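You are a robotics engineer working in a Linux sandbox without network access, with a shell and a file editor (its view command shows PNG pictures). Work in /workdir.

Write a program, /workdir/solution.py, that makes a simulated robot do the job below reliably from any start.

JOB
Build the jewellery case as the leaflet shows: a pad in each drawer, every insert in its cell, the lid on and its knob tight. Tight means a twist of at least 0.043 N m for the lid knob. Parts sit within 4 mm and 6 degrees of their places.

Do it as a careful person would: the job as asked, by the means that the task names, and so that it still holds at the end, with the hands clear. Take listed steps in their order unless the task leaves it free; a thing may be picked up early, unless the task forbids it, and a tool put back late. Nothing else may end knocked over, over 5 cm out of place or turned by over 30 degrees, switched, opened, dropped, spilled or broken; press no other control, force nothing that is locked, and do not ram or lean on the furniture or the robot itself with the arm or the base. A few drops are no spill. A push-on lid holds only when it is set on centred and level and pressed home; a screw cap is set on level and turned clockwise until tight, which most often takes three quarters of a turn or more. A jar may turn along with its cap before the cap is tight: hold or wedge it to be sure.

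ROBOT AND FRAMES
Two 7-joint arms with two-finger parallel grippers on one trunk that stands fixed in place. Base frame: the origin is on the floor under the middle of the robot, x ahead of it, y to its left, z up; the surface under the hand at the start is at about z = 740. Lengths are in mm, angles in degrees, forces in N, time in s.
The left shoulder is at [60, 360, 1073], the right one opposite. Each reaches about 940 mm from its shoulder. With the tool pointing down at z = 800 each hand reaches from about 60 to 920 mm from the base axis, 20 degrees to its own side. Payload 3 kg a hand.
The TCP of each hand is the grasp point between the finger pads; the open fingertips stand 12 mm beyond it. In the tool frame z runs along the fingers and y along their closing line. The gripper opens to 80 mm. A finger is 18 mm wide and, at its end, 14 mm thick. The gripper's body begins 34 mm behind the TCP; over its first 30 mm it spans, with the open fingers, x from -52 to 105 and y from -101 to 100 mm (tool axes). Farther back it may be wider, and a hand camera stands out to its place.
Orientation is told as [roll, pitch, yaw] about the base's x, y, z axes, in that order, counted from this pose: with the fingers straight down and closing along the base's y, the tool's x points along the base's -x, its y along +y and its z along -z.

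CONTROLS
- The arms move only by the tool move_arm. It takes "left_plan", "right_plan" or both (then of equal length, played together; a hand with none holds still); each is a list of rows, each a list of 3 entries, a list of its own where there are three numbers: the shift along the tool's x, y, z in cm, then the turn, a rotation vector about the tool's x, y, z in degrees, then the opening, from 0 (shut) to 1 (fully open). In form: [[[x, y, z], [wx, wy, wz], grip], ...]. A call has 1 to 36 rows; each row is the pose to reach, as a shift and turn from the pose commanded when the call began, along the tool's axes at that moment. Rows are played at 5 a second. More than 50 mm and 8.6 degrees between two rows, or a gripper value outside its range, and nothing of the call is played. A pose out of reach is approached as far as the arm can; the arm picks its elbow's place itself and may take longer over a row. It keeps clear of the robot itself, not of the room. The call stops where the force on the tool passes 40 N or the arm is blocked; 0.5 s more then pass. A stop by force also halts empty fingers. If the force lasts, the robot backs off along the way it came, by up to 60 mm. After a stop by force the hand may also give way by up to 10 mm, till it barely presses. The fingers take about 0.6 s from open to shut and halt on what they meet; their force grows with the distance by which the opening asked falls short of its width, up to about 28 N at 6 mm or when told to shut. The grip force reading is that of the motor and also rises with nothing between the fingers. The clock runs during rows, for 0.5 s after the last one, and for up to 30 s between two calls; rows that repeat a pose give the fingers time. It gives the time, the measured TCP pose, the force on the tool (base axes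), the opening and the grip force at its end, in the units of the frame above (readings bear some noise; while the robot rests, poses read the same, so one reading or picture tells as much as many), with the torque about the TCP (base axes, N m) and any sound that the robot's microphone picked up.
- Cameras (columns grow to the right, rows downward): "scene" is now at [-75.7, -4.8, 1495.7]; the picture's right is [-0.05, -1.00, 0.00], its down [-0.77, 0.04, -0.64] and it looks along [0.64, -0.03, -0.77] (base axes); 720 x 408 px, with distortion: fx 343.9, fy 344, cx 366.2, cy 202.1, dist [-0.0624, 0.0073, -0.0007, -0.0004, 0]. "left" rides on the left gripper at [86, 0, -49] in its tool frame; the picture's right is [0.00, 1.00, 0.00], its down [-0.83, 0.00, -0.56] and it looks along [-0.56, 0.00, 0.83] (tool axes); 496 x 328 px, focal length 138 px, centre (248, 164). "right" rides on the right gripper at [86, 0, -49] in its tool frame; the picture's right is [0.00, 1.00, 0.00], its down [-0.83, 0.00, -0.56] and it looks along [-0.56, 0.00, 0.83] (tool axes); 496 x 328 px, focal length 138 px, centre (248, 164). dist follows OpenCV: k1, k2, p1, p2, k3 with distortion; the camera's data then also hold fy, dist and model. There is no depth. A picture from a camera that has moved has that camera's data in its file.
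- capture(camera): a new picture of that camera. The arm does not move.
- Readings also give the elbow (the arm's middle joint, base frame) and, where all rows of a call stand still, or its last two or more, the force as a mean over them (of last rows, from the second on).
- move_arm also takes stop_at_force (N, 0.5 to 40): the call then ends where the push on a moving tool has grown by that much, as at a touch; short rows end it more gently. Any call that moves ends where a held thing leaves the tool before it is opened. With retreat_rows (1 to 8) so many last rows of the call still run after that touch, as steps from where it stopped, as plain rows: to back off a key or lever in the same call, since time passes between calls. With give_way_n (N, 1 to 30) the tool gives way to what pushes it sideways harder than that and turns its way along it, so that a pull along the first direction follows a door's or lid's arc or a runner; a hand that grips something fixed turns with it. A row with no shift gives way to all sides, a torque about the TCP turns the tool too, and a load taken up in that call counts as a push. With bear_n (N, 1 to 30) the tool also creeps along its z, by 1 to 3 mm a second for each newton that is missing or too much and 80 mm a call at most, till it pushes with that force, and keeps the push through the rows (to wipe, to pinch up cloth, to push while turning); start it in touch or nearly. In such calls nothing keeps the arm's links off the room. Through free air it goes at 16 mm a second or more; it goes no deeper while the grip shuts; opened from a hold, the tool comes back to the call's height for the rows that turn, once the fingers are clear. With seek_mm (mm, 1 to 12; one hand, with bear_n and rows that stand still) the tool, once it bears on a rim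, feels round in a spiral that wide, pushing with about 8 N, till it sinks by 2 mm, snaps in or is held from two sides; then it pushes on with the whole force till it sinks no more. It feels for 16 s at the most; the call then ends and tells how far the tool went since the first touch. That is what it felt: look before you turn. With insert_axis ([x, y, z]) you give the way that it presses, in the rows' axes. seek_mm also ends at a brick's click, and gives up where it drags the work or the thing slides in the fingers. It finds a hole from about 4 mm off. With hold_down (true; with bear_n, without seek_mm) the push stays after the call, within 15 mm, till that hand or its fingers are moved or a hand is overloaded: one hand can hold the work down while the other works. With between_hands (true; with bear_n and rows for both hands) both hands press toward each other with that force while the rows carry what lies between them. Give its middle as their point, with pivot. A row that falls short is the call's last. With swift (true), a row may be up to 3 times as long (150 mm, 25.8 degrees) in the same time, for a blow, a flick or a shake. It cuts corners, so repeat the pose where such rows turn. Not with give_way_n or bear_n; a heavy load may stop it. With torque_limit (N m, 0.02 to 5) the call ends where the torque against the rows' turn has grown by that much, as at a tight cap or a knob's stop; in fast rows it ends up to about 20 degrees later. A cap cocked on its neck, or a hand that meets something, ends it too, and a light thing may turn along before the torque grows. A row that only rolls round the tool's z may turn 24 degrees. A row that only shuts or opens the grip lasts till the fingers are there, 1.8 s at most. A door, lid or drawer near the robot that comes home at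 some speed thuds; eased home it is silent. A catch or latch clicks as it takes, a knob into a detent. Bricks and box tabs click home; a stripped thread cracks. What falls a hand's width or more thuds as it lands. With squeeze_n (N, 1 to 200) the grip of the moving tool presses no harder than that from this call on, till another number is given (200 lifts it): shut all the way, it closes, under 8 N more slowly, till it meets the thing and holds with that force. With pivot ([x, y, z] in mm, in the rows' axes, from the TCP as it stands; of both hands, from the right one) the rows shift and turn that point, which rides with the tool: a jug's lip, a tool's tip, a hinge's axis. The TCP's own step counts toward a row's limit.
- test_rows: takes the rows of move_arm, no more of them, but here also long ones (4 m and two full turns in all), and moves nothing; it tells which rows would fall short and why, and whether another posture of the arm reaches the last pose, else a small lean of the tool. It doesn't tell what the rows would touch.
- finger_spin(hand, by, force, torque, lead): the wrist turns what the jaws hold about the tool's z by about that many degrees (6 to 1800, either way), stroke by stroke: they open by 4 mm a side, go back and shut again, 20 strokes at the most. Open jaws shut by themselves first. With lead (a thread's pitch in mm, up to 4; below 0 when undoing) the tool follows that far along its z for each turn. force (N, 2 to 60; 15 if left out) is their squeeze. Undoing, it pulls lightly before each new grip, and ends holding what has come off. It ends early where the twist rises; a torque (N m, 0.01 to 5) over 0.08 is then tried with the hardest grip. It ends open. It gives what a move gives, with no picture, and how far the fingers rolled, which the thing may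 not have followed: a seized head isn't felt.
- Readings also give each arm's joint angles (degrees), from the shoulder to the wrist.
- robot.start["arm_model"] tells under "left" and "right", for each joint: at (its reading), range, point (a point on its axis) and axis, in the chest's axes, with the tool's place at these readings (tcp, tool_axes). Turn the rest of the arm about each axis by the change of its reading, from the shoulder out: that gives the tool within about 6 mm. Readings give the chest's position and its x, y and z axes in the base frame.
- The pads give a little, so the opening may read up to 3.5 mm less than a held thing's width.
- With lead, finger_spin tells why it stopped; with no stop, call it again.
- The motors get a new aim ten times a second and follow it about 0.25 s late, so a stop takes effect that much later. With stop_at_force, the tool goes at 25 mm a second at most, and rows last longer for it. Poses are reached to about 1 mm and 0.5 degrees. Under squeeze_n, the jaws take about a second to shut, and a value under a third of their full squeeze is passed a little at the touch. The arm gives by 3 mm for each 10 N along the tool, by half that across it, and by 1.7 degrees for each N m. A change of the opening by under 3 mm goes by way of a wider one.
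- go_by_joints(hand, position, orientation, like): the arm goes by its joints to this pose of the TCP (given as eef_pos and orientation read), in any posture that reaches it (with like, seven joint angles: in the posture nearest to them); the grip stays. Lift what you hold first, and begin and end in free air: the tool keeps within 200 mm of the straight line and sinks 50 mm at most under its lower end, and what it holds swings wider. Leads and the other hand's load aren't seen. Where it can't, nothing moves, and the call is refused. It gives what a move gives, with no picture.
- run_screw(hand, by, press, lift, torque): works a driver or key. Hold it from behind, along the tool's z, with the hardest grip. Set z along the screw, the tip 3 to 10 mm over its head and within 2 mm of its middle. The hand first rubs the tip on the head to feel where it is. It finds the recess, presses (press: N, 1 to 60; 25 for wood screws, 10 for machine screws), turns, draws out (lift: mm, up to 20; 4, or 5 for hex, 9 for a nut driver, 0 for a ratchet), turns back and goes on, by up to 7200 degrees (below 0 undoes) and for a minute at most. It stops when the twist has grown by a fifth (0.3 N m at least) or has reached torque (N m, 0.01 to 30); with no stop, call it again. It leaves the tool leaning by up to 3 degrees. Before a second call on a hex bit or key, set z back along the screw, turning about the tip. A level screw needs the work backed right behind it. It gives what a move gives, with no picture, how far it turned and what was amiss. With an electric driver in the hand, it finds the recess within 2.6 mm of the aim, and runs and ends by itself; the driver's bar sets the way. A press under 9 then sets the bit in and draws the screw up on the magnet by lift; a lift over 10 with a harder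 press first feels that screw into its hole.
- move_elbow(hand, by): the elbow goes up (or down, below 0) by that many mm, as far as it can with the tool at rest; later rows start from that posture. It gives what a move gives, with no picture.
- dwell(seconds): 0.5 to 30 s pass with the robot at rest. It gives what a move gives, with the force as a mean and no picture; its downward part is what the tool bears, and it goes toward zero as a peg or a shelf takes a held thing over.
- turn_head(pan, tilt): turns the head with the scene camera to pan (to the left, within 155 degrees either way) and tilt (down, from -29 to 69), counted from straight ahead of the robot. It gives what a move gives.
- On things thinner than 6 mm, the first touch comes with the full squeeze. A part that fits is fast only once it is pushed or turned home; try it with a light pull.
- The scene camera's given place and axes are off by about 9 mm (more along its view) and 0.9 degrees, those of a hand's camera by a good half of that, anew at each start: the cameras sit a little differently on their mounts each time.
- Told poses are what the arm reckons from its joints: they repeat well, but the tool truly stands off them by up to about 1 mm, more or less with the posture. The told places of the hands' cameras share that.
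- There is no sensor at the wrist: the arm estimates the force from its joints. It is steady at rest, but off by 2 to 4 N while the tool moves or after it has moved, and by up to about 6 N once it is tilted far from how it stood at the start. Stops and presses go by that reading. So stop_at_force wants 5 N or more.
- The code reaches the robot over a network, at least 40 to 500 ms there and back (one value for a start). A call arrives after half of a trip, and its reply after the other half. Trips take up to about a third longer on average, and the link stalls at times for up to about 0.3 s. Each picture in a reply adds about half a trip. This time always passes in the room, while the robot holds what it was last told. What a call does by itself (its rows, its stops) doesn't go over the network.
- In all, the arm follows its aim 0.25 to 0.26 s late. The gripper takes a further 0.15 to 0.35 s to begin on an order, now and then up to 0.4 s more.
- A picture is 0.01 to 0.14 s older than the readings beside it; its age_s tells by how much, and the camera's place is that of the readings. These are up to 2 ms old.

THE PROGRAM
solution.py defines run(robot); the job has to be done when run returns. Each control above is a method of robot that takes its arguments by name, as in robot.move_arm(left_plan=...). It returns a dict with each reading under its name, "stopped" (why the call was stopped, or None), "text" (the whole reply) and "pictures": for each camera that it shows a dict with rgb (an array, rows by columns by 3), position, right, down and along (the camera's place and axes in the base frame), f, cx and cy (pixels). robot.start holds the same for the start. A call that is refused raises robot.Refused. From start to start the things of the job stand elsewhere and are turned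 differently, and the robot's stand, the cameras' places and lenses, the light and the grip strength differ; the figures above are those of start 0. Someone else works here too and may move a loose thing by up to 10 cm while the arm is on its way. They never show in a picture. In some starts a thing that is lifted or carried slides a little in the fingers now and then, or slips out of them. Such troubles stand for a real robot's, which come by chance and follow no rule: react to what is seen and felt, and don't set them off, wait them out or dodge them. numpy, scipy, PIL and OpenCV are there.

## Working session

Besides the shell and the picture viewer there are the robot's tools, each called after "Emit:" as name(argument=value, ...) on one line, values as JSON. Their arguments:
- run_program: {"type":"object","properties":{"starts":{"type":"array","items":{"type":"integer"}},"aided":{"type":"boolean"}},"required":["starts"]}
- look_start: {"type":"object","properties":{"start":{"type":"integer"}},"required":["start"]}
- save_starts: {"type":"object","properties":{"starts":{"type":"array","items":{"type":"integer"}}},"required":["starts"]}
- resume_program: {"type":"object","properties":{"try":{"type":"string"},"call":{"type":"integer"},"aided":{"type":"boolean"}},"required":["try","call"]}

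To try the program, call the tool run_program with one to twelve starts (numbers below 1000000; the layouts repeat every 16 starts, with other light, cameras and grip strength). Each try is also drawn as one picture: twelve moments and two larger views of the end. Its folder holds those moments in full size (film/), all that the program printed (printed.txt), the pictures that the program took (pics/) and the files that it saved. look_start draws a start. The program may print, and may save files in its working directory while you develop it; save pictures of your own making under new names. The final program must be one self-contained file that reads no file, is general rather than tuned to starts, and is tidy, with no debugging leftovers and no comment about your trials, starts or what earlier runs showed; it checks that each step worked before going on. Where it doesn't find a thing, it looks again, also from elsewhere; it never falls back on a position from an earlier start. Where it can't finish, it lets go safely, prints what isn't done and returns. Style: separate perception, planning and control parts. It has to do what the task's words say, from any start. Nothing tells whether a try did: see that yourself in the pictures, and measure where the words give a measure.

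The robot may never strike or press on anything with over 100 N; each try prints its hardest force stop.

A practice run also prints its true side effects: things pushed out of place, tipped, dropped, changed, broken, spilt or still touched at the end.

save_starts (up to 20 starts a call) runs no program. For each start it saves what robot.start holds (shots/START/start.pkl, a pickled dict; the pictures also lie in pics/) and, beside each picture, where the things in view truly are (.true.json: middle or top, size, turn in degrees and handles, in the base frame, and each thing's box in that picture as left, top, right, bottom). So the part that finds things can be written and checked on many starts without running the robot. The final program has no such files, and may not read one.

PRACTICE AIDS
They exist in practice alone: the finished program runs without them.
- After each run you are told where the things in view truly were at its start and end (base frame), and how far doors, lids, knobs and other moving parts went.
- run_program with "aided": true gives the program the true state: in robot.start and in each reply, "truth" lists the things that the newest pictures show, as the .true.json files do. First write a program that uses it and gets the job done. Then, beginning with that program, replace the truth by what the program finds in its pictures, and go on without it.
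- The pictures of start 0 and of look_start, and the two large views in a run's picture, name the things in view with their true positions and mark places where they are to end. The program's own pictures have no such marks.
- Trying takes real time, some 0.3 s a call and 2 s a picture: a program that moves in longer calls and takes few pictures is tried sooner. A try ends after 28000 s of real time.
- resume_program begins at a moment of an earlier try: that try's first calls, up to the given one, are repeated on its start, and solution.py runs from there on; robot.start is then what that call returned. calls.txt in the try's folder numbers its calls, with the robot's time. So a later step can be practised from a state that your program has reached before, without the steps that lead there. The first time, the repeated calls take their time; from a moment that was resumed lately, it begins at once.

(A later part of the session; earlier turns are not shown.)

```bash
cd /workdir && cat src/42_plan.py
```

```text
def lattice(xs, ys, z, pitch=7.0):
    x, y = (np.linspace(low, high, int(np.ceil((high - low) / pitch)) + 1) for low, high in (xs, ys))
    return np.array(list(itertools.product(x, y, [z])))


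BODY_POINTS = np.concatenate([
    lattice((-23, 23), (-101, 101), -34), lattice((-33, 33), (-103, 103), -65, 12),
    lattice((-54, -23), (-20, 20), -42), lattice((23, 70), (-8, 8), -62), lattice((70, 110), (-24, 24), -44),
    lattice((-50, 50), (-100, 100), -110, 25), lattice((-60, 60), (-60, 60), -200, 40)])
FINGER_POINTS = np.concatenate([lattice((-9, 9), (0, 14), TIP, 4), lattice((-10, 10), (14, 19), -8), lattice((-11, 11), (19, 27), -24)])
PAD_POINTS = np.array(list(itertools.product((-7, -3, 3, 7), [0], TIP - np.array([1, 4, 8, 13]))))


def hand_points(opening):
    """Points on the underside of the gripper, in the tool frame."""
    finger = FINGER_POINTS + (0, opening / 2, 0)
    return np.concatenate([BODY_POINTS, finger, finger * (1, -1, 1)])


def base_points(shape):
    low, high = shape.vertices.min(axis=0), shape.vertices.max(axis=0)
    return lattice((low[0], high[0]), (low[1], high[1]), 0, 12)


def outline_points(shape):
    return np.concatenate([base_points(shape), base_points(shape) + shape.height * UP])


def apart(a, b):
    """The gap between two things, seen from above."""
    return cdist(*(apply(thing.pose, outline_points(thing.shape))[:, :2] for thing in (a, b))).min()


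class Space:
    """How high the table is covered, leaving out some things and those that ride on them.

    Round a given spot it is told finely, with the hollows of the things; else things count as solid blocks."""

    def __init__(self, bench, without=(), spot=None):
        self.grid = WHOLE_TABLE if spot is None else Grid(spot[:2] - 300, spot[:2] + 300, 1.25)
        things = bench.without(without).things
        bodies = [apply(thing.pose, body.vertices) for thing in things for body in ([thing.shape] if spot is None else thing.shape.solids)]
        heights = relief(bodies, self.grid, bench.ground)
        self.tight, self.wide = (cv2.dilate(heights, np.ones((size, size), np.uint8)) for size in (3, 9))

    def clearance(self, points):
        """The least height of the points over what lies under or beside them."""
        return (points[:, 2] - self.wide[self.grid.cells(points)]).min()

    def cost(self, points, least=1.4):
        cells = self.grid.cells(points)
        if (points[:, 2] - self.tight[cells]).min() < least:
            return np.inf
        return float((points[:, 2] - self.wide[cells]).min() < least)


class Grasp:
    """A way to hold a part: the fingertips at a spot of its frame, closing across the given width.

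    With a skew the open fingers come down turned by that angle, and the part turns to them as they shut.
    For a part that isn't upright, the spot and the angles are told in another frame on it."""

    def __init__(self, spot, yaw, width, pitch=0.0, skew=0.0, cost=0.0, frame=np.eye(4)):
        x, y, self.tips = self.spot = np.array(spot, float)
        lean, twist = np.radians([abs(pitch), abs(skew)])
        self.pose = frame @ tool_pose((x, y, self.tips + 9 * np.sin(lean) + 5 * np.cos(lean)), yaw, pitch) @ shift(z=5 - TIP)
        self.width, self.skew = width, turn(z=skew)
        self.opening = min((width + 18 * np.sin(twist)) / np.cos(twist) + 11, FULL_OPENING)
        self.cost = cost + abs(pitch) / 20 + abs(skew) / 12
        self.points = hand_points(self.opening)

    def on(self, thing):
        """The tool's pose when the fingers shut on the thing."""
        return thing.pose @ self.skew @ self.pose


def block_grasps(shape, tips, **options):
    return [Grasp((0, 0, tips), yaw, shape.size[1 - yaw // 90 % 2], **options) for yaw in (0, 90, 180, 270)]


def fitting_grasps(shape):
    """The grasps with which a part can be put in its place."""
    if shape is PAD:
        return [Grasp((0, y, 6), yaw, shape.size[0], cost=abs(y) / 20) for y in (0, -15, 15) for yaw in (90, 270)]
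    if shape is DRAWER:
        return [Grasp((0, -2, 16), 90, DRAWER_SIZE[0], pitch=-8)]
    if shape is LONG_DIVIDER:
        return [Grasp((0, 0, 12.5), yaw, 2.4) for yaw in (0, 180)]
    if shape is SHORT_DIVIDER:
        return [Grasp((x, 0, 12.5), yaw, 2.4) for x in (-20, 20) for yaw in (0, 180)]
    if shape is ROLL:
        return [Grasp((0, 0, 6), yaw, shape.size[0]) for yaw in (90, 270)]
    if shape in (STUD_PAD, PILLOW):
        return block_grasps(shape, 6 + (shape is PILLOW))
    if shape is LID:
        return [Grasp((0, 0, 13.6), yaw, 5, cost=0.5 * bool(yaw % 180)) for yaw in range(0, 360, 30)]
    if shape is KNOB:
        return [Grasp((0, 0, 6), yaw, 23.2) for yaw in range(0, 360, 30)]
    return []


def moving_grasps(shape):
    """The grasps with which a part can be moved on the table."""
    grasps = []
    for pitch in (0, 15, -15, 30, -30):
        if shape is CASE:
            grasps += [Grasp((x, side * (CASE_SIZE[1] / 2 - 3), 45), yaw, 6, pitch, cost=abs(x) / 10)
                       for x in (0, -12, 12) for side in (-1, 1) for yaw in (0, 180)]
        elif shape in (PAD, DRAWER):
            grasps += [Grasp((0, y, shape.height / 4), yaw, shape.size[0], pitch, cost=abs(y) / 25)
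                       for y in (0, -20, 20, -38, 38) for yaw in (90, 270)]
            if shape is DRAWER:
                grasps += [Grasp((0, DRAWER_SIZE[1] / 2 - 0.9, 19), yaw, 1.8, pitch, cost=2) for yaw in (0, 180)]
        elif shape is ROLL:
            grasps += block_grasps(shape, 3, pitch=pitch)
            grasps += [Grasp((0, 0, 3), yaw, shape.size[1], pitch, skew) for yaw in (0, 180) for skew in (-45, -30, -15, 15, 30, 45)]
        elif shape in (STUD_PAD, PILLOW):
            grasps += [grasp for skew in (0, -20, 20) for grasp in block_grasps(shape, shape.height / 4, pitch=pitch, skew=skew)]
        elif shape is KNOB:
            grasps += [Grasp((0, 0, 6), yaw, 23.2, pitch) for yaw in range(0, 360, 20)]
        elif shape is LID and abs(pitch) < 20:
            grasps += [Grasp((0, 0, 13.6), yaw, 5, pitch, cost=abs(pitch) / 10) for yaw in range(0, 360, 30)]
    return grasps


def shoves(shape):
    """The fingertips just off the middle of a part's sides, from where they can push it over the table.

    They are shut for a small part, and spread along the wall for the case."""
    if shape is CASE:
        return [Grasp(apply(turn(z=side), (CASE_SIZE[side // 90 % 2] / 2 + 16, 0, tips)), side + yaw, 69)
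                for side in (0, 90, 180, 270) for yaw in (0, 180) for tips in (44, 54)]
    grasps = []
    for side, yaw, pitch in itertools.product((0, 90, 180, 270), (0, 90, 180, 270), (0, 15, -15, 30, -30)):
        fingers = 16 if yaw % 180 else 9 + shape.height * np.tan(np.radians(abs(pitch)))
        x, y, _ = apply(turn(z=side), (shape.size[side // 90 % 2] / 2 + fingers + 5, 0, 0))
        grasps.append(Grasp((x, y, min(4, shape.height / 4)), side + yaw, 0, pitch))
    return grasps if shape in (PAD, ROLL, STUD_PAD, PILLOW) else []


def level_frame(thing, across):
    """The frame at a thing's middle, told in the thing's own, whose y is that direction and whose x is level."""
    ahead = np.cross(across, UP) / np.linalg.norm(np.cross(across, UP))
    return inverse(thing.pose) @ make_pose(thing.centre, np.c_[ahead, across, np.cross(ahead, across)])


def loose_grasps(thing):
    """The grasps for a thing that may lie any way up: across each of its narrow axes that is about level."""
    shape, grasps = thing.shape, []
    if shape in (CASE, LID):
        return MOVING_GRASPS[shape]
    outline, planes = outline_points(shape), Solid(shape.vertices, shape.colour).planes
    for axis, sign in itertools.product(range(3), (-1, 1)):
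        width = shape.size[axis]
        if width > 62 or abs(thing.pose[2, axis]) > 0.55:
            continue
        frame, pads = level_frame(thing, sign * thing.pose[:3, axis]), PAD_POINTS + (0, max(width / 2 - 1.5, 0), 0)
        length, _, height = np.ptp(apply(inverse(frame), shape.vertices), axis=0)
        heights = np.arange(least_clearance(shape) + 0.6, height, max(1.5, height / 12)) - height / 2
        for x, tips, pitch in itertools.product(np.array((0, -0.2, 0.2, -0.35, 0.35)) * length, heights, PITCHES):
            grasp = Grasp((x, 0, tips), 0, width, pitch, frame=frame)
            hold = (apply(grasp.pose, pads) @ planes[:, :3].T + planes[:, 3] < 0).all(axis=1).mean()
            ahead, _, deep = apply(inverse(grasp.pose), outline).T
            if hold >= 0.25 and not ((deep < -30) & (ahead > -58)).any():
                grasp.cost = abs(pitch) / 100 + abs(x) / 40 + 1.5 * (1 - hold)
                grasps.append(grasp)
    return grasps


def turns_to_go(shape, pose):
    """How many quarter turns it takes to get a shape upright from a level pose."""
    if shape in DIVIDERS:
        return 0 if pose[2, 2] > 0.7 else 1 if abs(pose[2, 1]) > 0.7 else np.inf
    return 0 if shape in (PAD, PILLOW) and pose[2, 2] < -0.7 else round(tilt_of(pose) / 90)


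def landing(shape, grasp):
    """The best way to let a shape go over the table: its cost, the pose then, and the pose in which it comes to rest.

    Where the hand can't lean far enough, the shape is set on an edge from which it tips the rest of the way."""
    best = (np.inf, None, None)
    for angles in ((0, 0), (90, 0), (-90, 0), (0, 90), (0, -90), (180, 0)):
        rest = resting(shape, turn(*angles) @ shift(*-shape.middle))
        centre = make_pose(apply(rest, shape.middle))
        cost = 4 * turns_to_go(shape, rest) + (centre[2, 3] - TABLE_Z) / 25
        axis = np.cross((rest @ grasp.pose)[:3, 2], -UP)
        lean, axis = 180 - tilt_of(rest @ grasp.pose), axis / (np.linalg.norm(axis) + 1e-9)
        for left in np.arange(0, min(lean, 56) + 1, 4) if cost < best[0] else ():
            pose = resting(shape, centre @ turn(*axis * left) @ inverse(centre) @ rest)
            foot = np.abs((turn(*axis * (left * (2 if shape is KNOB else 1.25) + 2)) @ rest)[2, :3]) / shape.size
            if foot.argmax() != np.abs(rest[2, :3]).argmax():
                break
            if lean - left < 62 and apply(pose @ grasp.pose, grasp.points)[:, 2].min() > TABLE_Z + least_clearance(shape):
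                best = min(best, (cost + left / 25 + (lean - left) / 100, pose, rest), key=lambda option: option[0])
                break
    return best


def least_clearance(shape):
    """How near the fingertips may come to the table. A flat divider is pinched with them all but on it."""
    return -0.5 if shape in DIVIDERS else 1.4


SHAPES = (CASE, DRAWER, PAD, LONG_DIVIDER, SHORT_DIVIDER, ROLL, STUD_PAD, PILLOW, LID, KNOB)
FITTING_GRASPS = {shape: fitting_grasps(shape) for shape in SHAPES}
MOVING_GRASPS = {shape: moving_grasps(shape) for shape in SHAPES}
SHOVES = {shape: shoves(shape) for shape in SHAPES}
DRAWER_FRONT_GRASP = Grasp((0, -41, 17), 90, DRAWER_SIZE[0], pitch=-8)
PITCHES = (-38, -25, -12, 0, 15, 30, 42, 50, 60)
DROPPED_IN = (PAD, ROLL, STUD_PAD, PILLOW)      # these leave no room for the fingers, which stay over the rim
SQUEEZE = {DRAWER: 9, PILLOW: 6}                # in N; other parts bear the whole grip
PINCH = 7                                       # in N, for a divider that is held from edge to edge


class Place:
    """Where a part belongs: its seat in a host, and the height of the rim over which it goes in.

    A part whose seat is close to a wall goes in that far off it along y."""

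    def __init__(self, name, shape, host, seat, rim, off_wall=0.0):
        self.name, self.shape, self.host, self.seat, self.rim, self.off_wall = name, shape, host, seat, rim, off_wall
        self.part, self.begun = None, None

    def way(self, grasp, seat):
        """The part's poses in the host's frame, from just before it enters to where the fingers let go.

        A drawer goes in with one corner first, is brought against that side of its bay and then turned straight."""
        if self.shape is DRAWER:
            side = -1 if seat[0, 3] > 0 else 1
            corner = shift(side * DRAWER_SIZE[0] / 2, DRAWER_SIZE[1] / 2)
            steps = [(-6, -3, 9), (6.5, -3, 9), (6.5, 1.5, 9), (7, 1.5, 0), (32, 0.7, 0)]
            return [seat @ shift(side * aside, depth - DRAWER_SIZE[1], 1.4) @ corner @ turn(z=side * yaw) @ inverse(corner)
                    for depth, aside, yaw in steps]
        depth = self.rim - seat[2, 3]
        release = raised(seat, depth + 1.2 - grasp.tips if self.shape in DROPPED_IN else 0)
        return [shift(y=self.off_wall) @ pose for pose in (raised(seat, depth + 7), release)] + [release]

    def drawn(self, out):
        """The seat of a drawer that stands out of its bay by so much. Past its middle, its front sinks to the table."""
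        sill = shift(0, -CASE_SIZE[1] / 2, BAY_FLOOR)
        slope = np.degrees(np.arcsin(BAY_FLOOR / out)) if out > DRAWER_SIZE[1] / 2 + 2 else 0
        return sill @ turn(x=slope) @ inverse(sill) @ shift(y=-out) @ self.seat

    def stands_out(self, pose):
        """By how much a drawer at that pose stands out of the bay."""
        return (self.seat - inverse(self.host.pose) @ pose)[1, 3]

    def threshold(self):
        """Where a drawer stands on the table in front of its bay."""
        return self.host.pose @ shift(0, -DRAWER_SIZE[1] - 16, -BAY_FLOOR) @ self.seat

    def is_ready_for(self, thing):
        return self.shape is not DRAWER or (np.abs(to_vector(shift(y=-6) @ inverse(self.threshold()) @ thing.pose)) < (8, 26, 2, 3, 3, 12)).all()

    def seat_of(self, thing):
        """The seat in or just over which a fallen part lies, or None."""
        pose = inverse(self.host.pose) @ thing.pose
        if self.shape is DRAWER:
            out = self.stands_out(thing.pose)
            return self.drawn(out) if -8 < out < DRAWER_SIZE[1] - 14 and close(pose, self.drawn(out), 8, 8) else None
        seat = min(self.seats(), key=lambda seat: gap(seat, pose)[1])
        offset = np.abs(apply(pose, self.shape.middle) - apply(seat, self.shape.middle))
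        if self.shape is ROLL:
            fits = (offset < (5, 8.1, 6)).all()
        elif self.shape is KNOB:
            fits = (offset < (3, 3, 6)).all() and abs(pose[2, 2]) > 0.93
        else:
            fits = self.shape in DROPPED_IN and (offset < (5, 5, 16)).all() and mismatch(self.shape, seat, pose) < 22
        return seat if fits else None

    def seats(self):
        return [self.seat @ turn(z=angle) for angle in self.shape.symmetry]


def leaflet_places(case, drawers, lid):
    """The places in the leaflet's order."""
    rim, cell_x, cell_y = CASE_SIZE[2], 52.8, 25.1
    places = [Place("a pad in a drawer", PAD, drawer, shift(z=DRAWER_FLOOR), DRAWER_SIZE[2]) for drawer in drawers]
    places += [Place("a drawer in its bay", DRAWER, case, shift(bay * BAY_PITCH, (DRAWER_SIZE[1] - CASE_SIZE[1]) / 2, BAY_FLOOR), rim)
               for bay in (0, -1, 1)]
    places += [Place("the long divider", LONG_DIVIDER, case, shift(z=TRAY_FLOOR), rim)]
    places += [Place("a short divider", SHORT_DIVIDER, case, standing(x, 0, TRAY_FLOOR, 90), rim) for x in (-SLOT_X, SLOT_X)]
< truncated lines 285-394 >
...asp allows, and its pose at rest."""
        space, (_, pose, rest) = Space(self.bench, [held.thing]), landing(held.thing.shape, held.grasp)
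        near = (spot for spot in spots if 280 < np.linalg.norm(spot[1:3] - held.arm.reach.shoulder[:2]) < 660)
        for _, x, y, yaw in itertools.islice(near, 2500) if pose is not None else ():
            plan = self.put_down([held._replace(cost=0)], standing(x, y, 0, yaw) @ pose, space)
            if plan and plan.cost < 0.4:
                return plan, standing(x, y, 0, yaw) @ rest
        return None

    def turn_over(self, thing, reserved):
        """The same for a fallen thing that has yet to be picked up, or None."""
        space, options = Space(self.bench, [thing], thing.centre), []
        for pick in self.picks(thing, loose_grasps(thing), space):
            tool = pick.grasp.on(thing)
            if all(self.pose_cost(pick.arm, make_pose(back * way_up(tool)) @ tool, pick.grasp, space) < np.inf for back in (12, 25, 40)):
                options.append(pick._replace(cost=pick.cost + landing(thing.shape, pick.grasp)[0]))
        spots = self.free_spots(thing, reserved, 90)
        note("options", len(options), [round(plan.cost, 1) for plan in sorted(options, key=lambda plan: plan.cost)[:3]])
        ways = (self.set_down(pick, spots) for pick in sorted(options, key=lambda plan: plan.cost)[:20])
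        return next(filter(None, ways), None)

    def hand_over(self, divider, place):
        """For a divider that lies flat: one hand's plan to pinch its end and hold it out aslant, and the other's to take it to its place."""
        fine, space, options = Space(self.bench, [divider], divider.centre), Space(self.bench, [divider, place.host]), []
        for end in (-1, 1):
            frame = level_frame(divider, np.cross(divider.pose[:3, 0] * end, UP))
            pinch = Grasp((6 - divider.shape.size[0] / 2, 0, -1.2), 0, divider.shape.height, frame=frame)
            grasp = Grasp((-end * max(0.0, 79 - divider.shape.size[0] / 2), 0, 12.5), 90 - 90 * end, 2.4)
            for give, spot, yaw, lean in itertools.product(self.picks(divider, [pinch], fine), MEETINGS, (-90, 90), (-55, -45, -35, 35, 45, 55)):
                taker, meeting = next(arm for arm in self.arms if arm is not give.arm), standing(*spot, yaw) @ turn(x=lean)
                giving, taking = meeting @ pinch.pose, meeting @ grasp.pose
                if giving[2, 2] < 0 < give.arm.reach.side * (giving - taking)[1, 3]:
                    cost = give.cost + give.arm.reach.cost(giving) + taker.reach.cost(taking) + (spot[2] - TABLE_Z) / 200
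                    take = self.deliver(place, [Plan(cost, taker, divider, grasp, None)], space)
                    options += [(give._replace(goal=meeting), take)] * (take is not None)
        return min(options, key=lambda pair: pair[1].cost, default=None)

    def shove(self, thing, onward):
        """A way to push a thing over the table to where onward() gives the least cost for going on, or None."""
        start, space, plans = thing.pose, Space(self.bench, [thing]), []
        ways, outline = self.picks(thing, SHOVES[thing.shape], space), base_points(thing.shape) + (0, 0, 2)
        for heading in np.array([(1, 0), (-1, 0), (0, 1), (0, -1)]):
            picks = [pick for pick in ways if pick.grasp.spot[:2] @ heading < -1][:8]
            for distance in range(20, 170, 10):
                goal = start @ shift(*heading * distance)
                picks, under = [pick for pick in picks if self.put_down([pick], goal, space)], apply(goal, outline)
                if not picks or space.cost(under) == np.inf or self.bench.ground.room_at(under).min() < 3:
                    break
                thing.pose, plan = goal @ shift(*heading * -10), self.put_down(picks, goal, space)
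                plans.append(plan._replace(cost=plan.cost + onward() + distance / 100))
        thing.pose = start
        return cheapest(plans)

    def shove_free(self, thing):
        """A way to push a part to where it can be picked up, or None."""
        space = Space(self.bench, [thing])
        return self.shove(thing, lambda: cost_of(cheapest(self.picks(thing, MOVING_GRASPS[thing.shape], space))))

    def movable(self, thing):
        return bool(self.picks(thing, MOVING_GRASPS[thing.shape]) or self.shove_free(thing))

    def room_for(self, thing, reserved, places):
        """A way to get a neighbour away that keeps the hand from a thing, the tallest first, or None.

        The case is only pushed, and no farther than its places can still be served."""
        surroundings = Thing(CASE_ROOM, standing(*thing.centre[:2], TABLE_Z, yaw_of(thing.pose)))
        for other in sorted(self.bench.loose(), key=lambda other: -other.shape.height):
            before = apart(other, thing)

            def onward():
                after = apart(other, thing)
                serving = sum(self.serving_cost(place) for place in places if place.host is other and place.shape is not DRAWER)
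                return max(110 - after, 0) / 15 + serving if after > before + 8 else np.inf

            if other is not thing and overlap(other, thing) < 0.6 and before < (100 if other.shape is CASE else 60):
                plan = self.shove(other, onward) if other.shape is CASE else self.move_aside(other, reserved + [surroundings])
                if plan is not None:
                    return plan
        return None

    def room_round(self, spots, yaw, with_lane):
        """How much bare table is left round the case, and round its lane, at each of the spots."""
        corners = list(itertools.product((-80, 0, 80), (85, 0, -160) if with_lane else (50, -50)))
        return self.bench.ground.room_at(spots[:, None] + corners @ turn(z=yaw)[:2, :2].T).min(axis=1)

    def stands_well(self, case, place):
        """Whether the place can be filled with the case where it is."""
        room = self.room_round(case.position[None, :2], yaw_of(case.pose), True)[0] if place.shape is DRAWER else 1
        return room > 0 and Planner(self.bench.without(self.in_lane(case, case.pose)), self.arms).serving_cost(place) < np.inf

    def rough_sites(self, case, with_lane):
        """Poses for the case on the bare table, those with the fewest things in the way first."""
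        things = [thing for thing in self.bench.things if thing.host is None and thing is not case]
        outlines = [apply(thing.pose, base_points(thing.shape))[:, :2] for thing in things]
        centres = np.array(list(itertools.product(np.arange(360.0, 760, 20), np.arange(-260.0, 261, 20))))
        choices = [(case.position[None, :2], yaw_of(case.pose), 0.0)] + [(centres, yaw, 1.5) for yaw in range(0, 360, 15)]
        sites = []
        for spots, yaw, cost in choices:
            axes = turn(z=yaw)[:2, :2]
            costs = cost + np.where(self.room_round(spots, yaw, with_lane) > 12, 0, np.inf)
            for arm in self.arms:
                costs = costs + (np.linalg.norm(spots - arm.reach.shoulder[:2], axis=1) - 620).clip(0) / 50
            for thing, outline in zip(things, outlines):
                local = (outline - spots[:, None]) @ axes
                beside = (np.abs(local) - CASE_SIZE[:2] / 2).max(axis=2).min(axis=1)
                blocks = (beside < 14) | with_lane & in_lane(local).any(axis=1)
                costs = costs + np.where(blocks, {RACK: np.inf, LID: 2.5}.get(thing.shape, 1.2), 0.3 * (beside < 45))
            sites += [(cost, x, y, yaw) for cost, (x, y) in zip(costs, spots) if cost < np.inf]
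        return sorted(sites)

    def in_lane(self, case, site):
        """The loose things that lie where the drawers go in, with the case at that site."""
        return [thing for thing in self.bench.loose()
                if thing is not case and in_lane(apply(inverse(site) @ thing.pose, base_points(thing.shape))).any()]

    def in_the_way(self, case, site):
        """The loose things that lie on a site, or could not be picked up with the case on it."""
        start, blockers = case.pose, []
        case.pose, margin = site, 0 if close(start, site, 5, 4) else 14
        for thing in self.bench.loose():
            local = apply(inverse(site) @ thing.pose, base_points(thing.shape))[:, :2]
            if thing is not case and ((np.abs(local) - CASE_SIZE[:2] / 2).max(axis=1).min() < margin
                                      or not self.picks(thing, FITTING_GRASPS[thing.shape]) and not self.movable(thing)):
                blockers.append(thing)
        case.pose = start
        return blockers

    def site_cost(self, case, site, places, with_lane):
        """How much work it is to do the places with the case at that site."""
        blockers = set(self.in_the_way(case, site) + self.in_lane(case, site) * with_lane)
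        cleared = Planner(self.bench.without(blockers), self.arms)
        cost = sum({LID: 2.5}.get(thing.shape, 1.2) + 20 * (not self.movable(thing)) for thing in blockers)
        if not close(case.pose, site, 5, 4):
            move = cleared.put_down(cleared.picks(case, MOVING_GRASPS[CASE]), site, Space(cleared.bench, [case]))
            cost += 1.5 + cost_of(move)
        start, spare = case.pose, [thing for thing in cleared.bench.things if thing.host is None or thing.host.shape is RACK]
        case.pose = site
        for place in places if cost < np.inf else ():
            thing = next((thing for thing in spare if thing.shape is place.shape), None)
            plan = thing and cleared.direct(thing, place)
            spare = [other for other in spare if other is not thing]
            cost += min(plan.cost, 3) / 3 if plan else 1.2
            if place.host is case and (not plan or place.shape is DRAWER):
                cost += cleared.serving_cost(place)
            if cost == np.inf:
                break
        case.pose = start
        return cost

    def site(self, case, places, with_lane):
        """The best pose for the case in which to do the remaining places, or None."""
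        tried, best = [], (np.inf, None)
        for rough, x, y, yaw in self.rough_sites(case, with_lane):
            if len(tried) >= (14 if best[0] < 20 else 60):
                break
            if all(np.hypot(x - u, y - v) > 45 or abs(wrap(yaw - w)) > 25 for u, v, w in tried):
                tried.append((x, y, yaw))
                site = standing(x, y, TABLE_Z, yaw)
                best = min(best, (self.site_cost(case, site, places, with_lane), site), key=lambda pair: pair[0])
        note("site", len(tried), best[0], None if best[1] is None else (best[1][:2, 3], yaw_of(best[1])))
        return best[1]

    def flight(self, arm, goal):
        """The corners of a way to the goal on which the empty hand clears everything."""
        points, space = hand_points(max(arm.opening, arm.grip)), Space(self.bench)
        level = 14 + max(pose[2, 3] - space.clearance(apply(pose, points)) for pose in [arm.aim] + arm.reach.leg(arm.aim, goal, 15))
        return [raised(pose, level - pose[2, 3]) for pose in (arm.aim, goal) if pose[2, 3] < level - 0.5] + [goal]

    def carriage(self, arm, goal):
        """Rows that carry a load to the goal without haste, no higher than need be and clear of the table's edge."""
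        load, space = arm.load, Space(self.bench, [arm.load])
        under = apply(load.seat, base_points(load.shape))
        points = np.concatenate([hand_points(arm.opening), apply(load.seat, load.shape.vertices), under])
        line = [arm.aim] + arm.reach.leg(arm.aim, goal, 16)
        sideways, count = np.cross((goal - arm.aim)[:3, 3], UP), len(line)

        def bent(bulge):
            return [make_pose(sideways * bulge * np.sin(np.pi * k / (count - 1))) @ pose for k, pose in enumerate(line)]

        def cost(bulge):
            below = np.concatenate([apply(pose, under) for pose in bent(bulge)])
            covered, edge = space.tight[WHOLE_TABLE.cells(below)] > TABLE_Z, self.bench.ground.room_at(below) < 20
            reach = max(arm.reach.cost(pose) for pose in bent(bulge))
            return covered.mean() + 3 * edge.mean() + 0.3 * abs(bulge) + 0.05 * min(reach, 100)

        poses = bent(min((0, 0.12, -0.12, 0.25, -0.25, 0.4, -0.4), key=cost))
        needs = np.array([pose[2, 3] - space.clearance(apply(pose, points)) + 12 for pose in poses])
        needs[[0, -1]] = np.maximum(needs[[0, -1]], (arm.aim[2, 3], goal[2, 3]))
        levels = (needs - 14 * (np.abs(np.subtract.outer(range(count), range(count))) - 1).clip(0)).max(axis=1)
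        poses = [raised(pose, level - pose[2, 3]) for pose, level in zip(poses, levels)]
        return arm.reach.leg(arm.aim, poses[0], 14) + poses + arm.reach.leg(poses[-1], goal, 14)

    def vantages(self, arm, spot, height, top):
        """Poses from which the camera, that high over a spot, sees it from above and from three sides; the hand stays over the top."""
        space, points, poses = Space(self.bench, [arm.tool]), hand_points(FULL_OPENING), []
        middle = arm.reach.wrist_middle + arm.reach.bearing(make_pose(spot))
        sense = np.copysign(1, arm.reach.wrist_turn(arm.aim))
        for turned, slant in ((115, 0.55), (0, 0.15), (0, 0.55), (-115, 0.55)):
            for extra, share in itertools.product((0, -25, 25, -50, 50), (1, 0.6)):
                pose = tool_pose((*spot[:2], max(spot[2] + height - 49, top + 35)), middle + sense * turned + extra)
                pose = pose @ shift(x=share * slant * height - 86)
                lift = max(0.0, 25 - space.clearance(apply(pose, points)))
                if lift < 70 and arm.reach.cost(raised(pose, lift)) < np.inf:
                    poses.append(raised(pose, lift))
                    break
        return poses

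    def lookout(self, arm, tool, top, backs):
        """A pose over the given one, and drawn back from it, from which the camera looks nearly straight down at that spot."""
        level = tool_pose((*tool[:2, 3], max(top + 65, TABLE_Z + 110)), tool_yaw(tool))
        space, points = Space(self.bench, [arm.tool]), hand_points(FULL_OPENING)
        for axes, back in itertools.product((level[:3, :3], tool[:3, :3]), backs):
            look = make_pose((level @ shift(x=-back))[:3, 3], axes)
            lift = max(0.0, 12 - space.clearance(apply(look, points)))
            if lift < 25 and arm.reach.cost(raised(look, lift)) < np.inf:
                break
        return raised(look, lift)

    def pressing_pose(self, arm, thing, spot):
        """The pose in which the shut fingertips touch a spot on a fitted part, or None if the hand can't get down there."""
        space, points = Space(self.bench, [thing.host.host or thing.host]), hand_points(0)
        poses = (tool_pose(spot + TIP * UP, tool_yaw(arm.aim) + yaw) for yaw in (0, 90, -90))
        return next((pose for pose in poses if arm.reach.cost(pose) + space.cost(apply(raised(pose, -2), points[:len(BODY_POINTS)])) < np.inf), None)
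```

```bash
cd /workdir && cat src/50_arm.py
```

```text
# ========================================================================================= control


class Setback(Exception):
    """A step didn't work, and the job goes on from how things are."""


class Stuck(Exception):
    """The job can't go on."""


class Arm:
    """One arm with its gripper and its camera."""

    def __init__(self, robot, name, bench):
        self.robot, self.name, self.bench = robot, name, bench
        self.reach = Reach(robot.start, name)
        self.tool = Thing(hand_shape(FULL_OPENING), np.eye(4))
        self.read(robot.start)
        self.aim, self.grip = self.pose, min(self.opening, FULL_OPENING)
        self.camera = Camera(robot.start["pictures"][name], self.pose)
        self.load, self.grasp, self.held_opening, self.parked = None, None, 0.0, False

    def read(self, reply):
        angles = Rotation.from_euler("xyz", reply[self.name + "_orientation"], degrees=True)
        self.pose = self.tool.pose = make_pose(reply[self.name + "_eef_pos"], angles.as_matrix()) @ TOOL_DOWN
        self.opening, self.joints = reply[self.name + "_opening"], reply[self.name + "_joint angles"]
        self.force = np.array(reply[self.name + "_wrist_force"], float)
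        self.reply = reply

    def send(self, poses, **options):
        """One call with a row for each pose. True if the last one was reached without a stop."""
        steps = [to_vector(inverse(self.aim) @ pose) for pose in poses]
        rows = [[(step[:3] / 10).tolist(), step[3:].tolist(), self.grip / FULL_OPENING] for step in steps]
        self.read(self.robot.move_arm(**{self.name + "_plan": rows}, **options))
        distance, angle = gap(poses[-1], self.pose)
        reached = not self.reply["stopped"] and distance < 6 and angle < 3
        self.aim = poses[-1] if reached and "bear_n" not in options else self.pose
        return reached

    def play(self, poses, grip=None, **options):
        """Plays rows through the poses. True if the last one was reached without a stop."""
        self.grip = self.grip if grip is None else float(np.clip(grip, 0, FULL_OPENING))
        reached = True
        while poses and reached:
            count = next((k + 1 for k, pose in enumerate(poses[:36]) if gap(self.aim, pose)[1] > 130), 36)
            reached, poses = self.send(poses[:count], **options), poses[count:]
        if self.load is not None:
            self.check_load()
        return reached

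    def check_load(self):
        if "left the tool" in (self.reply["stopped"] or ""):
            self.send([self.aim] * 8)
        if self.opening < max(self.held_opening / 2, self.held_opening - 12):
            note("DROPPED", self.load, self.load.position, self.opening)
            self.bench.lost, self.load = self.load, None
            self.bench.lost.ride(None)
            raise Setback(f"the {self.bench.lost.shape.name} slipped out of the fingers")

    @property
    def wound_up(self):
        """Whether the elbow has swung far round from the top."""
        return abs(self.joints[2]) > 60 and abs(self.joints[1]) > 10

    def unwind(self, *goals):
        """Goes by the joints, with the elbow at the top, to the first of the goals that it can. The tool swings on the way."""
        for goal in goals:
            angles = Rotation.from_matrix((goal @ TOOL_DOWN)[:3, :3]).as_euler("xyz", degrees=True)
            with contextlib.suppress(self.robot.Refused):
                self.read(self.robot.go_by_joints(hand=self.name, position=goal[:3, 3].tolist(), orientation=angles.tolist(),
                                                  like=self.reach.posture(goal)))
                break
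        else:
            note("refused")
            self.read(self.robot.move_elbow(hand=self.name, by=200))
        self.aim = self.pose
        note("unwound", self.name, self.joints)

    def go(self, *goals, grip=None, step=45.0, rest=0, **options):
        """Straight legs through the goals, with so many still rows at the end."""
        poses = [self.aim]
        for goal in goals:
            poses += self.reach.leg(poses[-1], goal, step)
        return self.play(poses[1:] + [poses[-1]] * rest, grip, **options)

    def arrive(self, goal, run_up, points, tries=5):
        """Comes to the goal by way of the run-up, and again with a corrected aim while the joints'
        friction leaves the points (in the tool frame) off to the side."""
        aim, direction = goal, run_up / np.linalg.norm(run_up)
        for _ in range(tries):
            if not self.go(make_pose(run_up) @ aim, aim, step=10, rest=3):
                return False
            error = apply(self.pose, points) - apply(goal, points)
            note("arrive", np.abs(error).max(axis=0))
            if np.abs(error - np.outer(error @ direction, direction)).max() < 0.35:
                break
            aim = aim @ between(np.eye(4), inverse(self.pose) @ goal, 0.8)
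        return True

    def feel(self, move, force=7.0, step=3.0):
        """Shifts the tool, stopping at a touch. Returns by how much it fell short."""
        start, length = self.aim, np.linalg.norm(move)
        before, count = self.pose[:3, 3], int(np.ceil(length / step))
        self.play([make_pose(move * k / count) @ start for k in range(1, count + 1)], stop_at_force=force)
        note("feel", move, self.pose[:3, 3] - before, self.force, bool(self.reply["stopped"]))
        return length - (self.pose[:3, 3] - before) @ move / length

    def press(self, force, **options):
        """Bears straight down with that force."""
        down = self.aim[:3, :3].T @ -UP
        self.play([self.aim] * 8, bear_n=force, insert_axis=down.tolist(), **options)
        note("press", force, options, self.pose[:3, 3], self.force, _told(self.reply))

    def spin(self, degrees, torque):
        """Turns what is between the fingers clockwise and lets go of it. True if the twist rose to the torque."""
        self.read(self.robot.finger_spin(hand=self.name, by=degrees, force=15, torque=torque, lead=THREAD_PITCH))
        self.aim, self.grip = self.pose, self.opening
        note("spin", self.pose[:3, 3], self.reply["stopped"], _told(self.reply))
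        return "twist" in self.reply["text"]

    def set_grip(self, opening, squeeze=200):
        self.play([self.aim], opening, squeeze_n=squeeze)

    def take(self, thing, grasp):
        """Shuts the fingers on a thing. False, with the fingers open again, if they don't find its width."""
        self.set_grip(0, PINCH if thing.shape in DIVIDERS and grasp.width > 10 else SQUEEZE.get(thing.shape, 200))
        if thing.shape is PILLOW:
            self.play([self.aim] * 6)
        note("grip", thing, self.opening, grasp.width, self.reply[self.name + "_gripper_force"])
        least = grasp.width / 2 if thing.shape is PILLOW else max(grasp.width - 4, 0.4)
        if not least < self.opening < grasp.width + 2:
            self.set_grip(max(grasp.opening, self.opening + 5))
            return False
        offset = to_vector(inverse(grasp.on(thing)) @ self.pose) * (1, 0, 1, 0, 1, 0)
        thing.host, thing.seat = self.tool, inverse(grasp.pose @ from_vector(offset))
        self.load, self.grasp, self.held_opening = thing, grasp, self.opening
        return True

    def let_go(self, host, seat, play=7.0):
        """Opens the fingers by so much and leaves the load at its seat in the host, or on the table."""
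        self.load.host, self.load.seat, self.load = host, seat, None
        self.set_grip(self.grasp.width + play)

    def look(self):
        picture = self.robot.capture(camera=self.name)["pictures"][self.name]
        return View(picture, self.camera, self.pose, self.opening, self.bench)
```

```bash
cd /workdir && sed -n 278,400p src/42_plan.py
```

```text
    """The places in the leaflet's order."""
    rim, cell_x, cell_y = CASE_SIZE[2], 52.8, 25.1
    places = [Place("a pad in a drawer", PAD, drawer, shift(z=DRAWER_FLOOR), DRAWER_SIZE[2]) for drawer in drawers]
    places += [Place("a drawer in its bay", DRAWER, case, shift(bay * BAY_PITCH, (DRAWER_SIZE[1] - CASE_SIZE[1]) / 2, BAY_FLOOR), rim)
               for bay in (0, -1, 1)]
    places += [Place("the long divider", LONG_DIVIDER, case, shift(z=TRAY_FLOOR), rim)]
    places += [Place("a short divider", SHORT_DIVIDER, case, standing(x, 0, TRAY_FLOOR, 90), rim) for x in (-SLOT_X, SLOT_X)]
    places += [Place("a ring roll", ROLL, case, shift(-cell_x, 16 * side - cell_y, TRAY_FLOOR), rim, -2 * side)
               for side in (-1, 1, 0)]
    places += [Place("a stud pad", STUD_PAD, case, shift(x, -cell_y, TRAY_FLOOR), rim) for x in (0, cell_x)]
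    places += [Place("a watch pillow", PILLOW, case, shift(x, cell_y, TRAY_FLOOR), rim) for x in (0, cell_x)]
    return places + [Place("the lid", LID, case, shift(z=rim - LID_SKIRT), rim),
                     Place("the knob", KNOB, lid, shift(z=KNOB_HOME + THREAD_LENGTH), STUD_TOP)]


Plan = collections.namedtuple("Plan", "cost arm thing grasp goal")
MEETINGS = list(itertools.product((540, 590), (0, -150, 150), (900, 950)))      # where a hand may pass a divider to the other
LANE = Shape("lane", [box(224, (-195, -50), (0, 1), "none")])
CASE_ROOM = Shape("room round the case", [box(*(CASE_SIZE[:2] + 50), (0, 1), "none")])


def in_lane(points):
    """Whether points of the case's frame lie where the drawers go in."""
    return (np.abs(points[..., 0]) < 108) & (points[..., 1] < 0) & (points[..., 1] > -195)


def cost_of(plan):
    return np.inf if plan is None else plan.cost


def cheapest(plans):
    return min((plan for plan in plans if cost_of(plan) < np.inf), key=cost_of, default=None)


class Planner:
    """Chooses the arm, the grasp and, where things must make room, free places for them."""

    def __init__(self, bench, arms):
        self.bench, self.arms = bench, arms

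    @staticmethod
    def pose_cost(arm, tool, grasp, space, least=1.4):
        cost = arm.reach.cost(tool)
        return cost + space.cost(apply(tool, grasp.points), least) if cost < np.inf else cost

    def picks(self, thing, grasps, space=None):
        """The ways to pick a thing up, as plans without a goal."""
        space = space or Space(self.bench, [thing.host or thing])
        least, misses = least_clearance(thing.shape), self.bench.misses
        plans = [Plan(grasp.cost + misses[thing, grasp] ** 2 / 4 + self.pose_cost(arm, grasp.on(thing), grasp, space, least), arm, thing, grasp, None)
                 for grasp in grasps for arm in self.arms]
        return sorted((plan for plan in plans if plan.cost < np.inf), key=lambda plan: plan.cost)

    def deliver(self, place, picks, space):
        """The best of the picks, completed by the seat in which it can put the thing, or None."""
        best = None
        for pick, seat in itertools.product(picks, place.seats()):
            if best is not None and pick.cost >= best.cost:
                break
            poses = place.way(pick.grasp, seat) + [shift(y=-DRAWER_SIZE[1] - 45) @ seat] * (place.shape is DRAWER)
            cost = pick.cost + max(self.pose_cost(pick.arm, place.host.pose @ pose @ pick.grasp.pose, pick.grasp, space) for pose in poses)
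            if cost < (np.inf if best is None else best.cost):
                best = pick._replace(cost=cost, goal=seat)
        return best

    def direct(self, thing, place):
        """The best way to take a thing to its place in one go (a drawer: first to its threshold), or None."""
        if not place.is_ready_for(thing):
            return self.put_down(self.picks(thing, MOVING_GRASPS[DRAWER]), place.threshold(), Space(self.bench, [thing]))
        picks = self.picks(thing, FITTING_GRASPS[thing.shape])
        return self.deliver(place, picks, Space(self.bench, [thing, place.host])) if picks else None

    def service(self, place):
        """The best arm and grasp with which to put a part in that place, or None."""
        picks = [Plan(0, arm, None, grasp, None) for arm in self.arms for grasp in FITTING_GRASPS[place.shape]]
        return self.deliver(place, picks, Space(self.bench, [place.host]))

    def serving_cost(self, place):
        return cost_of(self.service(place))

    def put_down(self, picks, pose, space):
        """The best of the picks with which the thing can be stood at a pose, or None."""
        costs = [self.pose_cost(pick.arm, pose @ pick.grasp.pose, pick.grasp, space, least_clearance(pick.thing.shape)) for pick in picks]
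        return cheapest(pick._replace(cost=pick.cost + cost, goal=pose) for pick, cost in zip(picks, costs))

    def free_spots(self, thing, reserved, wanted=40):
        """Poses on the table that leave room round the thing, the roomy and near ones first."""
        taken = np.zeros(WHOLE_TABLE.x.shape, np.uint8)
        for other in self.bench.things + reserved:
            if other is not thing and not other.rides(thing):
                WHOLE_TABLE.paint(taken, apply(other.pose, other.shape.vertices))
        room = np.minimum(ndimage.distance_transform_edt(taken == 0) * WHOLE_TABLE.cell, self.bench.ground.room)
        centres = np.c_[WHOLE_TABLE.x[::6, ::6].ravel(), WHOLE_TABLE.y[::6, ::6].ravel()]
        centres = centres[room[WHOLE_TABLE.cells(centres)] > thing.shape.size[:2].min() / 2 + 8]
        spots = []
        for yaw in range(0, 360, 30):
            outline = apply(turn(z=yaw), base_points(thing.shape))[:, :2]
            least = room[WHOLE_TABLE.cells(centres[:, None] + outline)].min(axis=1)
            costs = (wanted - least.clip(0, wanted)) / 8 + np.linalg.norm(centres - thing.position[:2], axis=1) / 200
            spots += [(cost, x, y, yaw) for cost, (x, y) in zip(costs[least > 10], centres[least > 10])]
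        return sorted(spots)

    def move_aside(self, thing, reserved, onward=lambda: 0.0):
        """A way to move a thing to the free spot at which onward() gives the least cost for going on, or None."""
        picks, start, best = self.picks(thing, MOVING_GRASPS[thing.shape])[:12], thing.pose, None
        space = Space(self.bench, [thing])
        for spot_cost, x, y, yaw in self.free_spots(thing, reserved) if picks else ():
            if spot_cost + picks[0].cost + 1 > cost_of(best):
                break
            thing.pose = standing(x, y, TABLE_Z, yaw)
            plan = self.put_down(picks, thing.pose, space)
            best = cheapest([best, plan and plan._replace(cost=spot_cost + plan.cost + onward())])
        thing.pose = start
        return best

    def set_down(self, held, spots):
        """A way to lay the thing of a plan on one of the free spots, as upright as its grasp allows, and its pose at rest."""
        space, (_, pose, rest) = Space(self.bench, [held.thing]), landing(held.thing.shape, held.grasp)
        near = (spot for spot in spots if 280 < np.linalg.norm(spot[1:3] - held.arm.reach.shoulder[:2]) < 660)
        for _, x, y, yaw in itertools.islice(near, 2500) if pose is not None else ():
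            plan = self.put_down([held._replace(cost=0)], standing(x, y, 0, yaw) @ pose, space)
            if plan and plan.cost < 0.4:
                return plan, standing(x, y, 0, yaw) @ rest
```

```bash
cd /workdir && cat src/60_build.py
```

```text
SURVEY = [(600, 200, 960, 70, -10), (620, 130, 1020, 0, 15), (620, 400, 1020, 0, 15), (600, 250, 960, -90, 0), (600, 230, 960, -180, 10)]
PARKING = (600, 620, 990)
BACKS = {PILLOW: (80, 50, 25, 0), DRAWER: (30, 0)}


class Handler:
    """Moves the arms over the table, looks for things and shifts them."""

    def __init__(self, robot):
        self.bench = Bench()
        self.arms = [Arm(robot, name, self.bench) for name in ("left", "right")]
        self.planner = Planner(self.bench, self.arms)

    # ------------------------------------------------------------------------------------- moving

    def move(self, arm, goal, grip=None, rest=0):
        """Takes the tool to the goal over everything on the table."""
        for _ in range(2):
            if arm.load is not None:
                reached = arm.play(self.planner.carriage(arm, goal) + [goal] * rest)
            else:
                reached = arm.go(*(self.planner.flight(arm, goal) if self.bench.ground else [goal]), grip=grip, rest=rest)
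            if reached:
                return
            note("travel failed", gap(goal, arm.pose), arm.joints, _told(arm.reply))
            if "out of reach" in arm.reply["text"]:
                arm.go(raised(arm.aim, max(0.0, TABLE_Z + 220 - arm.aim[2, 3])))
                arm.unwind(*(arm.reach.easy_pose(arm.aim, spot) for spot in ((600, 150, 990), (600, 360, 1050), PARKING)))
        arm.reach.missed.append(goal)
        raise Setback(f"the {arm.name} arm didn't get there")

    def park(self, arm):
        """Takes an arm out of the other one's way, and its elbow up."""
        if not arm.parked:
            self.move(arm, arm.reach.easy_pose(arm.aim, PARKING))
            arm.parked = True
            if arm.wound_up:
                note("wound", arm.joints)
                arm.unwind(arm.aim)

    def travel(self, arm, goal, grip=None, rest=0):
        for other in self.arms:
            if other is not arm:
                self.park(other)
        arm.parked = False
        self.move(arm, goal, grip, rest)

    # ------------------------------------------------------------------------------------ looking

    def survey(self):
        """Finds all the parts, and which way the case faces."""
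        views = []
        for arm in self.arms:
            self.park(arm)
        for arm in self.arms:
            for x, y, z, yaw, pitch in SURVEY:
                self.travel(arm, tool_pose((x, arm.reach.side * y, z), arm.reach.side * yaw, pitch), FULL_OPENING, rest=3)
                views.append(arm.look())
        missing = self.bench.take_stock(views)
        if missing:
            raise Stuck("not found: " + ", ".join(shape.name for shape in missing))
        case = self.bench.all(CASE)[0]
        for side in (1, -1):
            if not face_case(case, views):
                views += self.side_view(case, side)
        face_case(case, views)

    def side_view(self, case, side):
        """A slanting view of one of the case's long sides, if an arm can get one."""
        space, points = Space(self.bench), hand_points(FULL_OPENING)
        for distance, yaw, arm in itertools.product((90, 50), (0, 45, -45), self.arms):
            tool = case.pose @ tool_pose((0, side * (55 + distance), 130), yaw - side * 90)
            if arm.reach.cost(tool) < np.inf and space.clearance(apply(tool, points)) > 15:
                self.travel(arm, tool, rest=3)
                return [arm.look()]
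        return []

    def look_down(self, arm, tool, top, grip=None, backs=None):
        if arm.wound_up and arm.load is None:
            self.park(arm)
        self.travel(arm, self.planner.lookout(arm, tool, top, backs or (50, 25, 0)), grip, rest=3)
        return arm.look()

    def locate(self, arm, thing, view):
        """Measures a thing on the table anew. If it isn't there, it searches round about and returns False."""
        if self.bench.measure_standing(thing, view):
            self.bench.keep_track(view, thing)
            return True
        views, vantages = [view], self.planner.vantages(arm, thing.position, 250, TABLE_Z + 130)
        while not self.bench.search(thing, views):
            if not vantages:
                self.bench.lost = thing
                raise Setback(f"the {thing.shape.name} no longer stands where it did")
            self.travel(arm, vantages.pop(0), rest=3)
            views.append(arm.look())
        return False

    def look_round(self, spot, height, top):
        """Views of a spot from several sides, by the arm that can get most of them."""
        arm, poses = max(((arm, self.planner.vantages(arm, spot, height, top)) for arm in self.arms),
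                         key=lambda pair: len(pair[1]) - pair[0].parked / 2)
        views = []
        for pose in poses:
            self.travel(arm, pose, 60, rest=3)
            views.append(arm.look())
        return views

    def find_lost(self):
        """Finds the lost thing, however it lies: first from high up, in wider and wider circles, then from close by."""
        bench, thing = self.bench, self.bench.lost
        thing.ride(None)
        last = np.r_[thing.centre[:2], TABLE_Z]
        for arm in self.arms:
            if not arm.parked:
                arm.go(raised(arm.aim, np.clip(TABLE_Z + 170 - arm.aim[2, 3], 0, 60)))
        for spot in [last] + [last + apply(turn(z=angle), (reach, 0, 0)) for reach in (200, 420) for angle in range(0, 360, 60)]:
            views = self.look_round(spot, 250, TABLE_Z + 130) if bench.ground.room_at(spot) > 0 or spot is last else []
            if views and bench.search_fallen(thing, views, spot, 160):
                top = apply(thing.pose, thing.shape.vertices)[:, 2].max()
                views = self.look_round(thing.centre, 90 + thing.shape.radius, top) + views
                if bench.search_fallen(thing, views[:5], thing.centre, 30):
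                    return
        raise Stuck(f"the {thing.shape.name} is nowhere to be seen")

    # ----------------------------------------------------------------------------------- handling

    def pick(self, plan):
        """Picks the thing up. False if it turns out to stand otherwise than planned for."""
        arm, thing, grasp = plan.arm, plan.thing, plan.grasp
        expected, top = thing.pose, thing.position[2] + thing.shape.height
        view = self.look_down(arm, grasp.on(thing), top, max(grasp.opening, 40), BACKS.get(thing.shape))
        if thing.host is not None:
            self.bench.measure(thing.host, view, ON_TABLE)
            self.bench.measure(thing, view, (2, 1, 0, 0.5, 0, 1))
        elif not self.locate(arm, thing, view):
            return False
        if not close(expected, thing.pose, 6, 8) or thing.shape is PILLOW and self.bench.lengthwise[thing] < 1.2:
            return False
        goal = grasp.on(thing)
        above = raised(goal, thing.shape.height - grasp.tips + 6)
        self.bench.misses[thing, grasp] += 1
        self.travel(arm, above, grasp.opening, rest=1)
        if arm.feel(goal[:3, 3] - arm.pose[:3, 3], 8, 5) < 2.5 and arm.take(thing, grasp):
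            self.bench.misses.clear()
            return True
        note("pick failed")
        arm.go(above)
        if sum(self.bench.misses.values()) % 2 == 0:
            self.bench.lost = thing
        return False

    def stand(self, plan, rest=None):
        """Stands the held thing on the table, or sets it on the edge from which it tips to rest.

        A thing with a rest may be held otherwise than is thought; if it touches early it is let go all the same."""
        arm, thing, drop = plan.arm, plan.thing, 12 if rest is None else 25
        self.travel(arm, raised(plan.goal @ inverse(thing.seat), drop))
        early = arm.feel(-(drop + 0.3) * UP) > 9
        if early and rest is None:
            self.bench.keep_track(self.look_down(arm, arm.aim, TABLE_Z + 40), thing)
            raise Setback(f"something is in the {thing.shape.name}'s way")
        clear = self.overhang(arm.aim, thing)
        arm.let_go(None, plan.goal if rest is None else rest, 9)
        arm.go(make_pose((clear + 12) * way_up(arm.aim)) @ arm.aim)
        if early or not stands_on_table(thing):
            self.bench.lost = thing

    @staticmethod
    def overhang(tool, thing):
        """How far the tool has to come up for its fingertips to clear a thing."""
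        tips = apply(tool, [(x, 0, TIP) for x in (-9, 9)]) @ way_up(tool)
        return (apply(thing.pose, thing.shape.vertices) @ way_up(tool)).max() - tips.min()

    def carry_out(self, plan):
        """Moves a thing from one spot on the table to another. True if it was stood there."""
        if plan.grasp in SHOVES[plan.thing.shape]:
            self.shove(plan)
            return False
        picked = self.pick(plan)
        if picked:
            self.stand(plan)
        return picked

    def set_down(self, arm, reserved):
        """Lays the held thing on a free spot near by."""
        thing = arm.load
        way = self.planner.set_down(Plan(0, arm, thing, arm.grasp, None), self.planner.free_spots(thing, reserved))
        if way is None:
            raise Stuck(f"there is no room to set the {thing.shape.name} down")
        self.stand(*way)

    def pick_fallen(self, plan):
        """Picks up a thing that doesn't stand on the table. False if the fingers don't find it."""
        arm, thing, grasp = plan.arm, plan.thing, plan.grasp
        goal = grasp.on(thing)
        up, clear, to_table = way_up(goal), self.overhang(goal, thing) + 8, 4 * lies_flat(thing)
        above = make_pose(clear * up) @ goal
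        self.travel(arm, make_pose(8 * up) @ above, grasp.opening)
        arm.arrive(above, 8 * up, PAD_POINTS, 2)
        short = arm.feel(((goal - arm.pose)[:3, 3] @ up - to_table) * up, 7, 3) - to_table
        if short < 3 and arm.take(thing, grasp):
            arm.go(make_pose(12 * up) @ arm.aim, step=6)
            return True
        note("pick failed", short)
        arm.go(above)
        return False

    def turn_over(self, plan, rest):
        """Lays a fallen thing on a free spot, upright or a quarter turn nearer to it."""
        note("turn over", plan.thing, plan.arm.name, plan.grasp.spot, "lean", 180 - tilt_of(plan.grasp.on(plan.thing)), 180 - tilt_of(plan.goal @ plan.grasp.pose), "tilt", tilt_of(plan.thing.pose), tilt_of(plan.goal), tilt_of(rest), rest[:2, 3])
        if self.pick_fallen(plan):
            self.stand(plan, rest)

    def hand_over(self, give, take):
        """Passes a flat divider from the hand that pinches it to the one that holds it upright. False if it isn't passed."""
        giver, taker, divider = give.arm, take.arm, give.thing

        def drawn_back(arm, tool):
            return shift(y=130 * arm.reach.side) @ tool @ shift(z=-50)

        if not self.pick_fallen(give):
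            return False
        self.travel(giver, give.goal @ inverse(divider.seat), rest=3)
        taker.parked = False
        self.move(taker, drawn_back(taker, take.grasp.on(divider)), 24)
        taker.go(take.grasp.on(divider) @ shift(z=-30), step=20, rest=3)
        giver.play([giver.aim])
        self.bench.measure(divider, taker.look(), (4, 1.5, 0.5, 0.5, 0.5, 4), about=make_pose(give.grasp.pose[:3, 3]))
        goal = take.grasp.on(divider)
        taker.arrive(goal @ shift(z=-22), -8 * goal[:3, 2], PAD_POINTS, 3)
        passed = taker.feel((goal - taker.pose)[:3, 3], 8, 5) < 3 and taker.take(divider, take.grasp)
        if passed:
            giver.load = None
            giver.set_grip(give.grasp.opening)
        leaver = giver if passed else taker
        leaver.go(leaver.aim @ shift(z=-25), drawn_back(leaver, leaver.aim), step=20)
        return passed

    def shove(self, plan):
        """Pushes a thing over the table with the fingertips."""
        arm, thing = plan.arm, plan.thing
        start, drop = thing.pose, thing.shape.height - plan.grasp.tips + 8
        note("shove", thing, start[:2, 3], plan.goal[:2, 3])
        self.locate(arm, thing, self.look_down(arm, plan.grasp.on(thing), TABLE_Z + thing.shape.height, 60))
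        if not close(start, thing.pose, 6, 8):
            return
        self.travel(arm, raised(plan.grasp.on(thing), drop), plan.grasp.width, rest=2)
        if arm.feel(-drop * UP, 8, 5) < 2.5:
            move = plan.goal[:3, 3] - start[:3, 3]
            made = 1 - (arm.feel(move, 10, 5) + 5) / np.linalg.norm(move)
            thing.pose = make_pose(max(made, 0) * move) @ thing.pose
            arm.go(make_pose(-4 * move / np.linalg.norm(move)) @ arm.aim)
        arm.go(raised(arm.aim, drop))
        self.locate(arm, thing, self.look_down(arm, plan.grasp.on(thing), TABLE_Z + thing.shape.height, 60))
```

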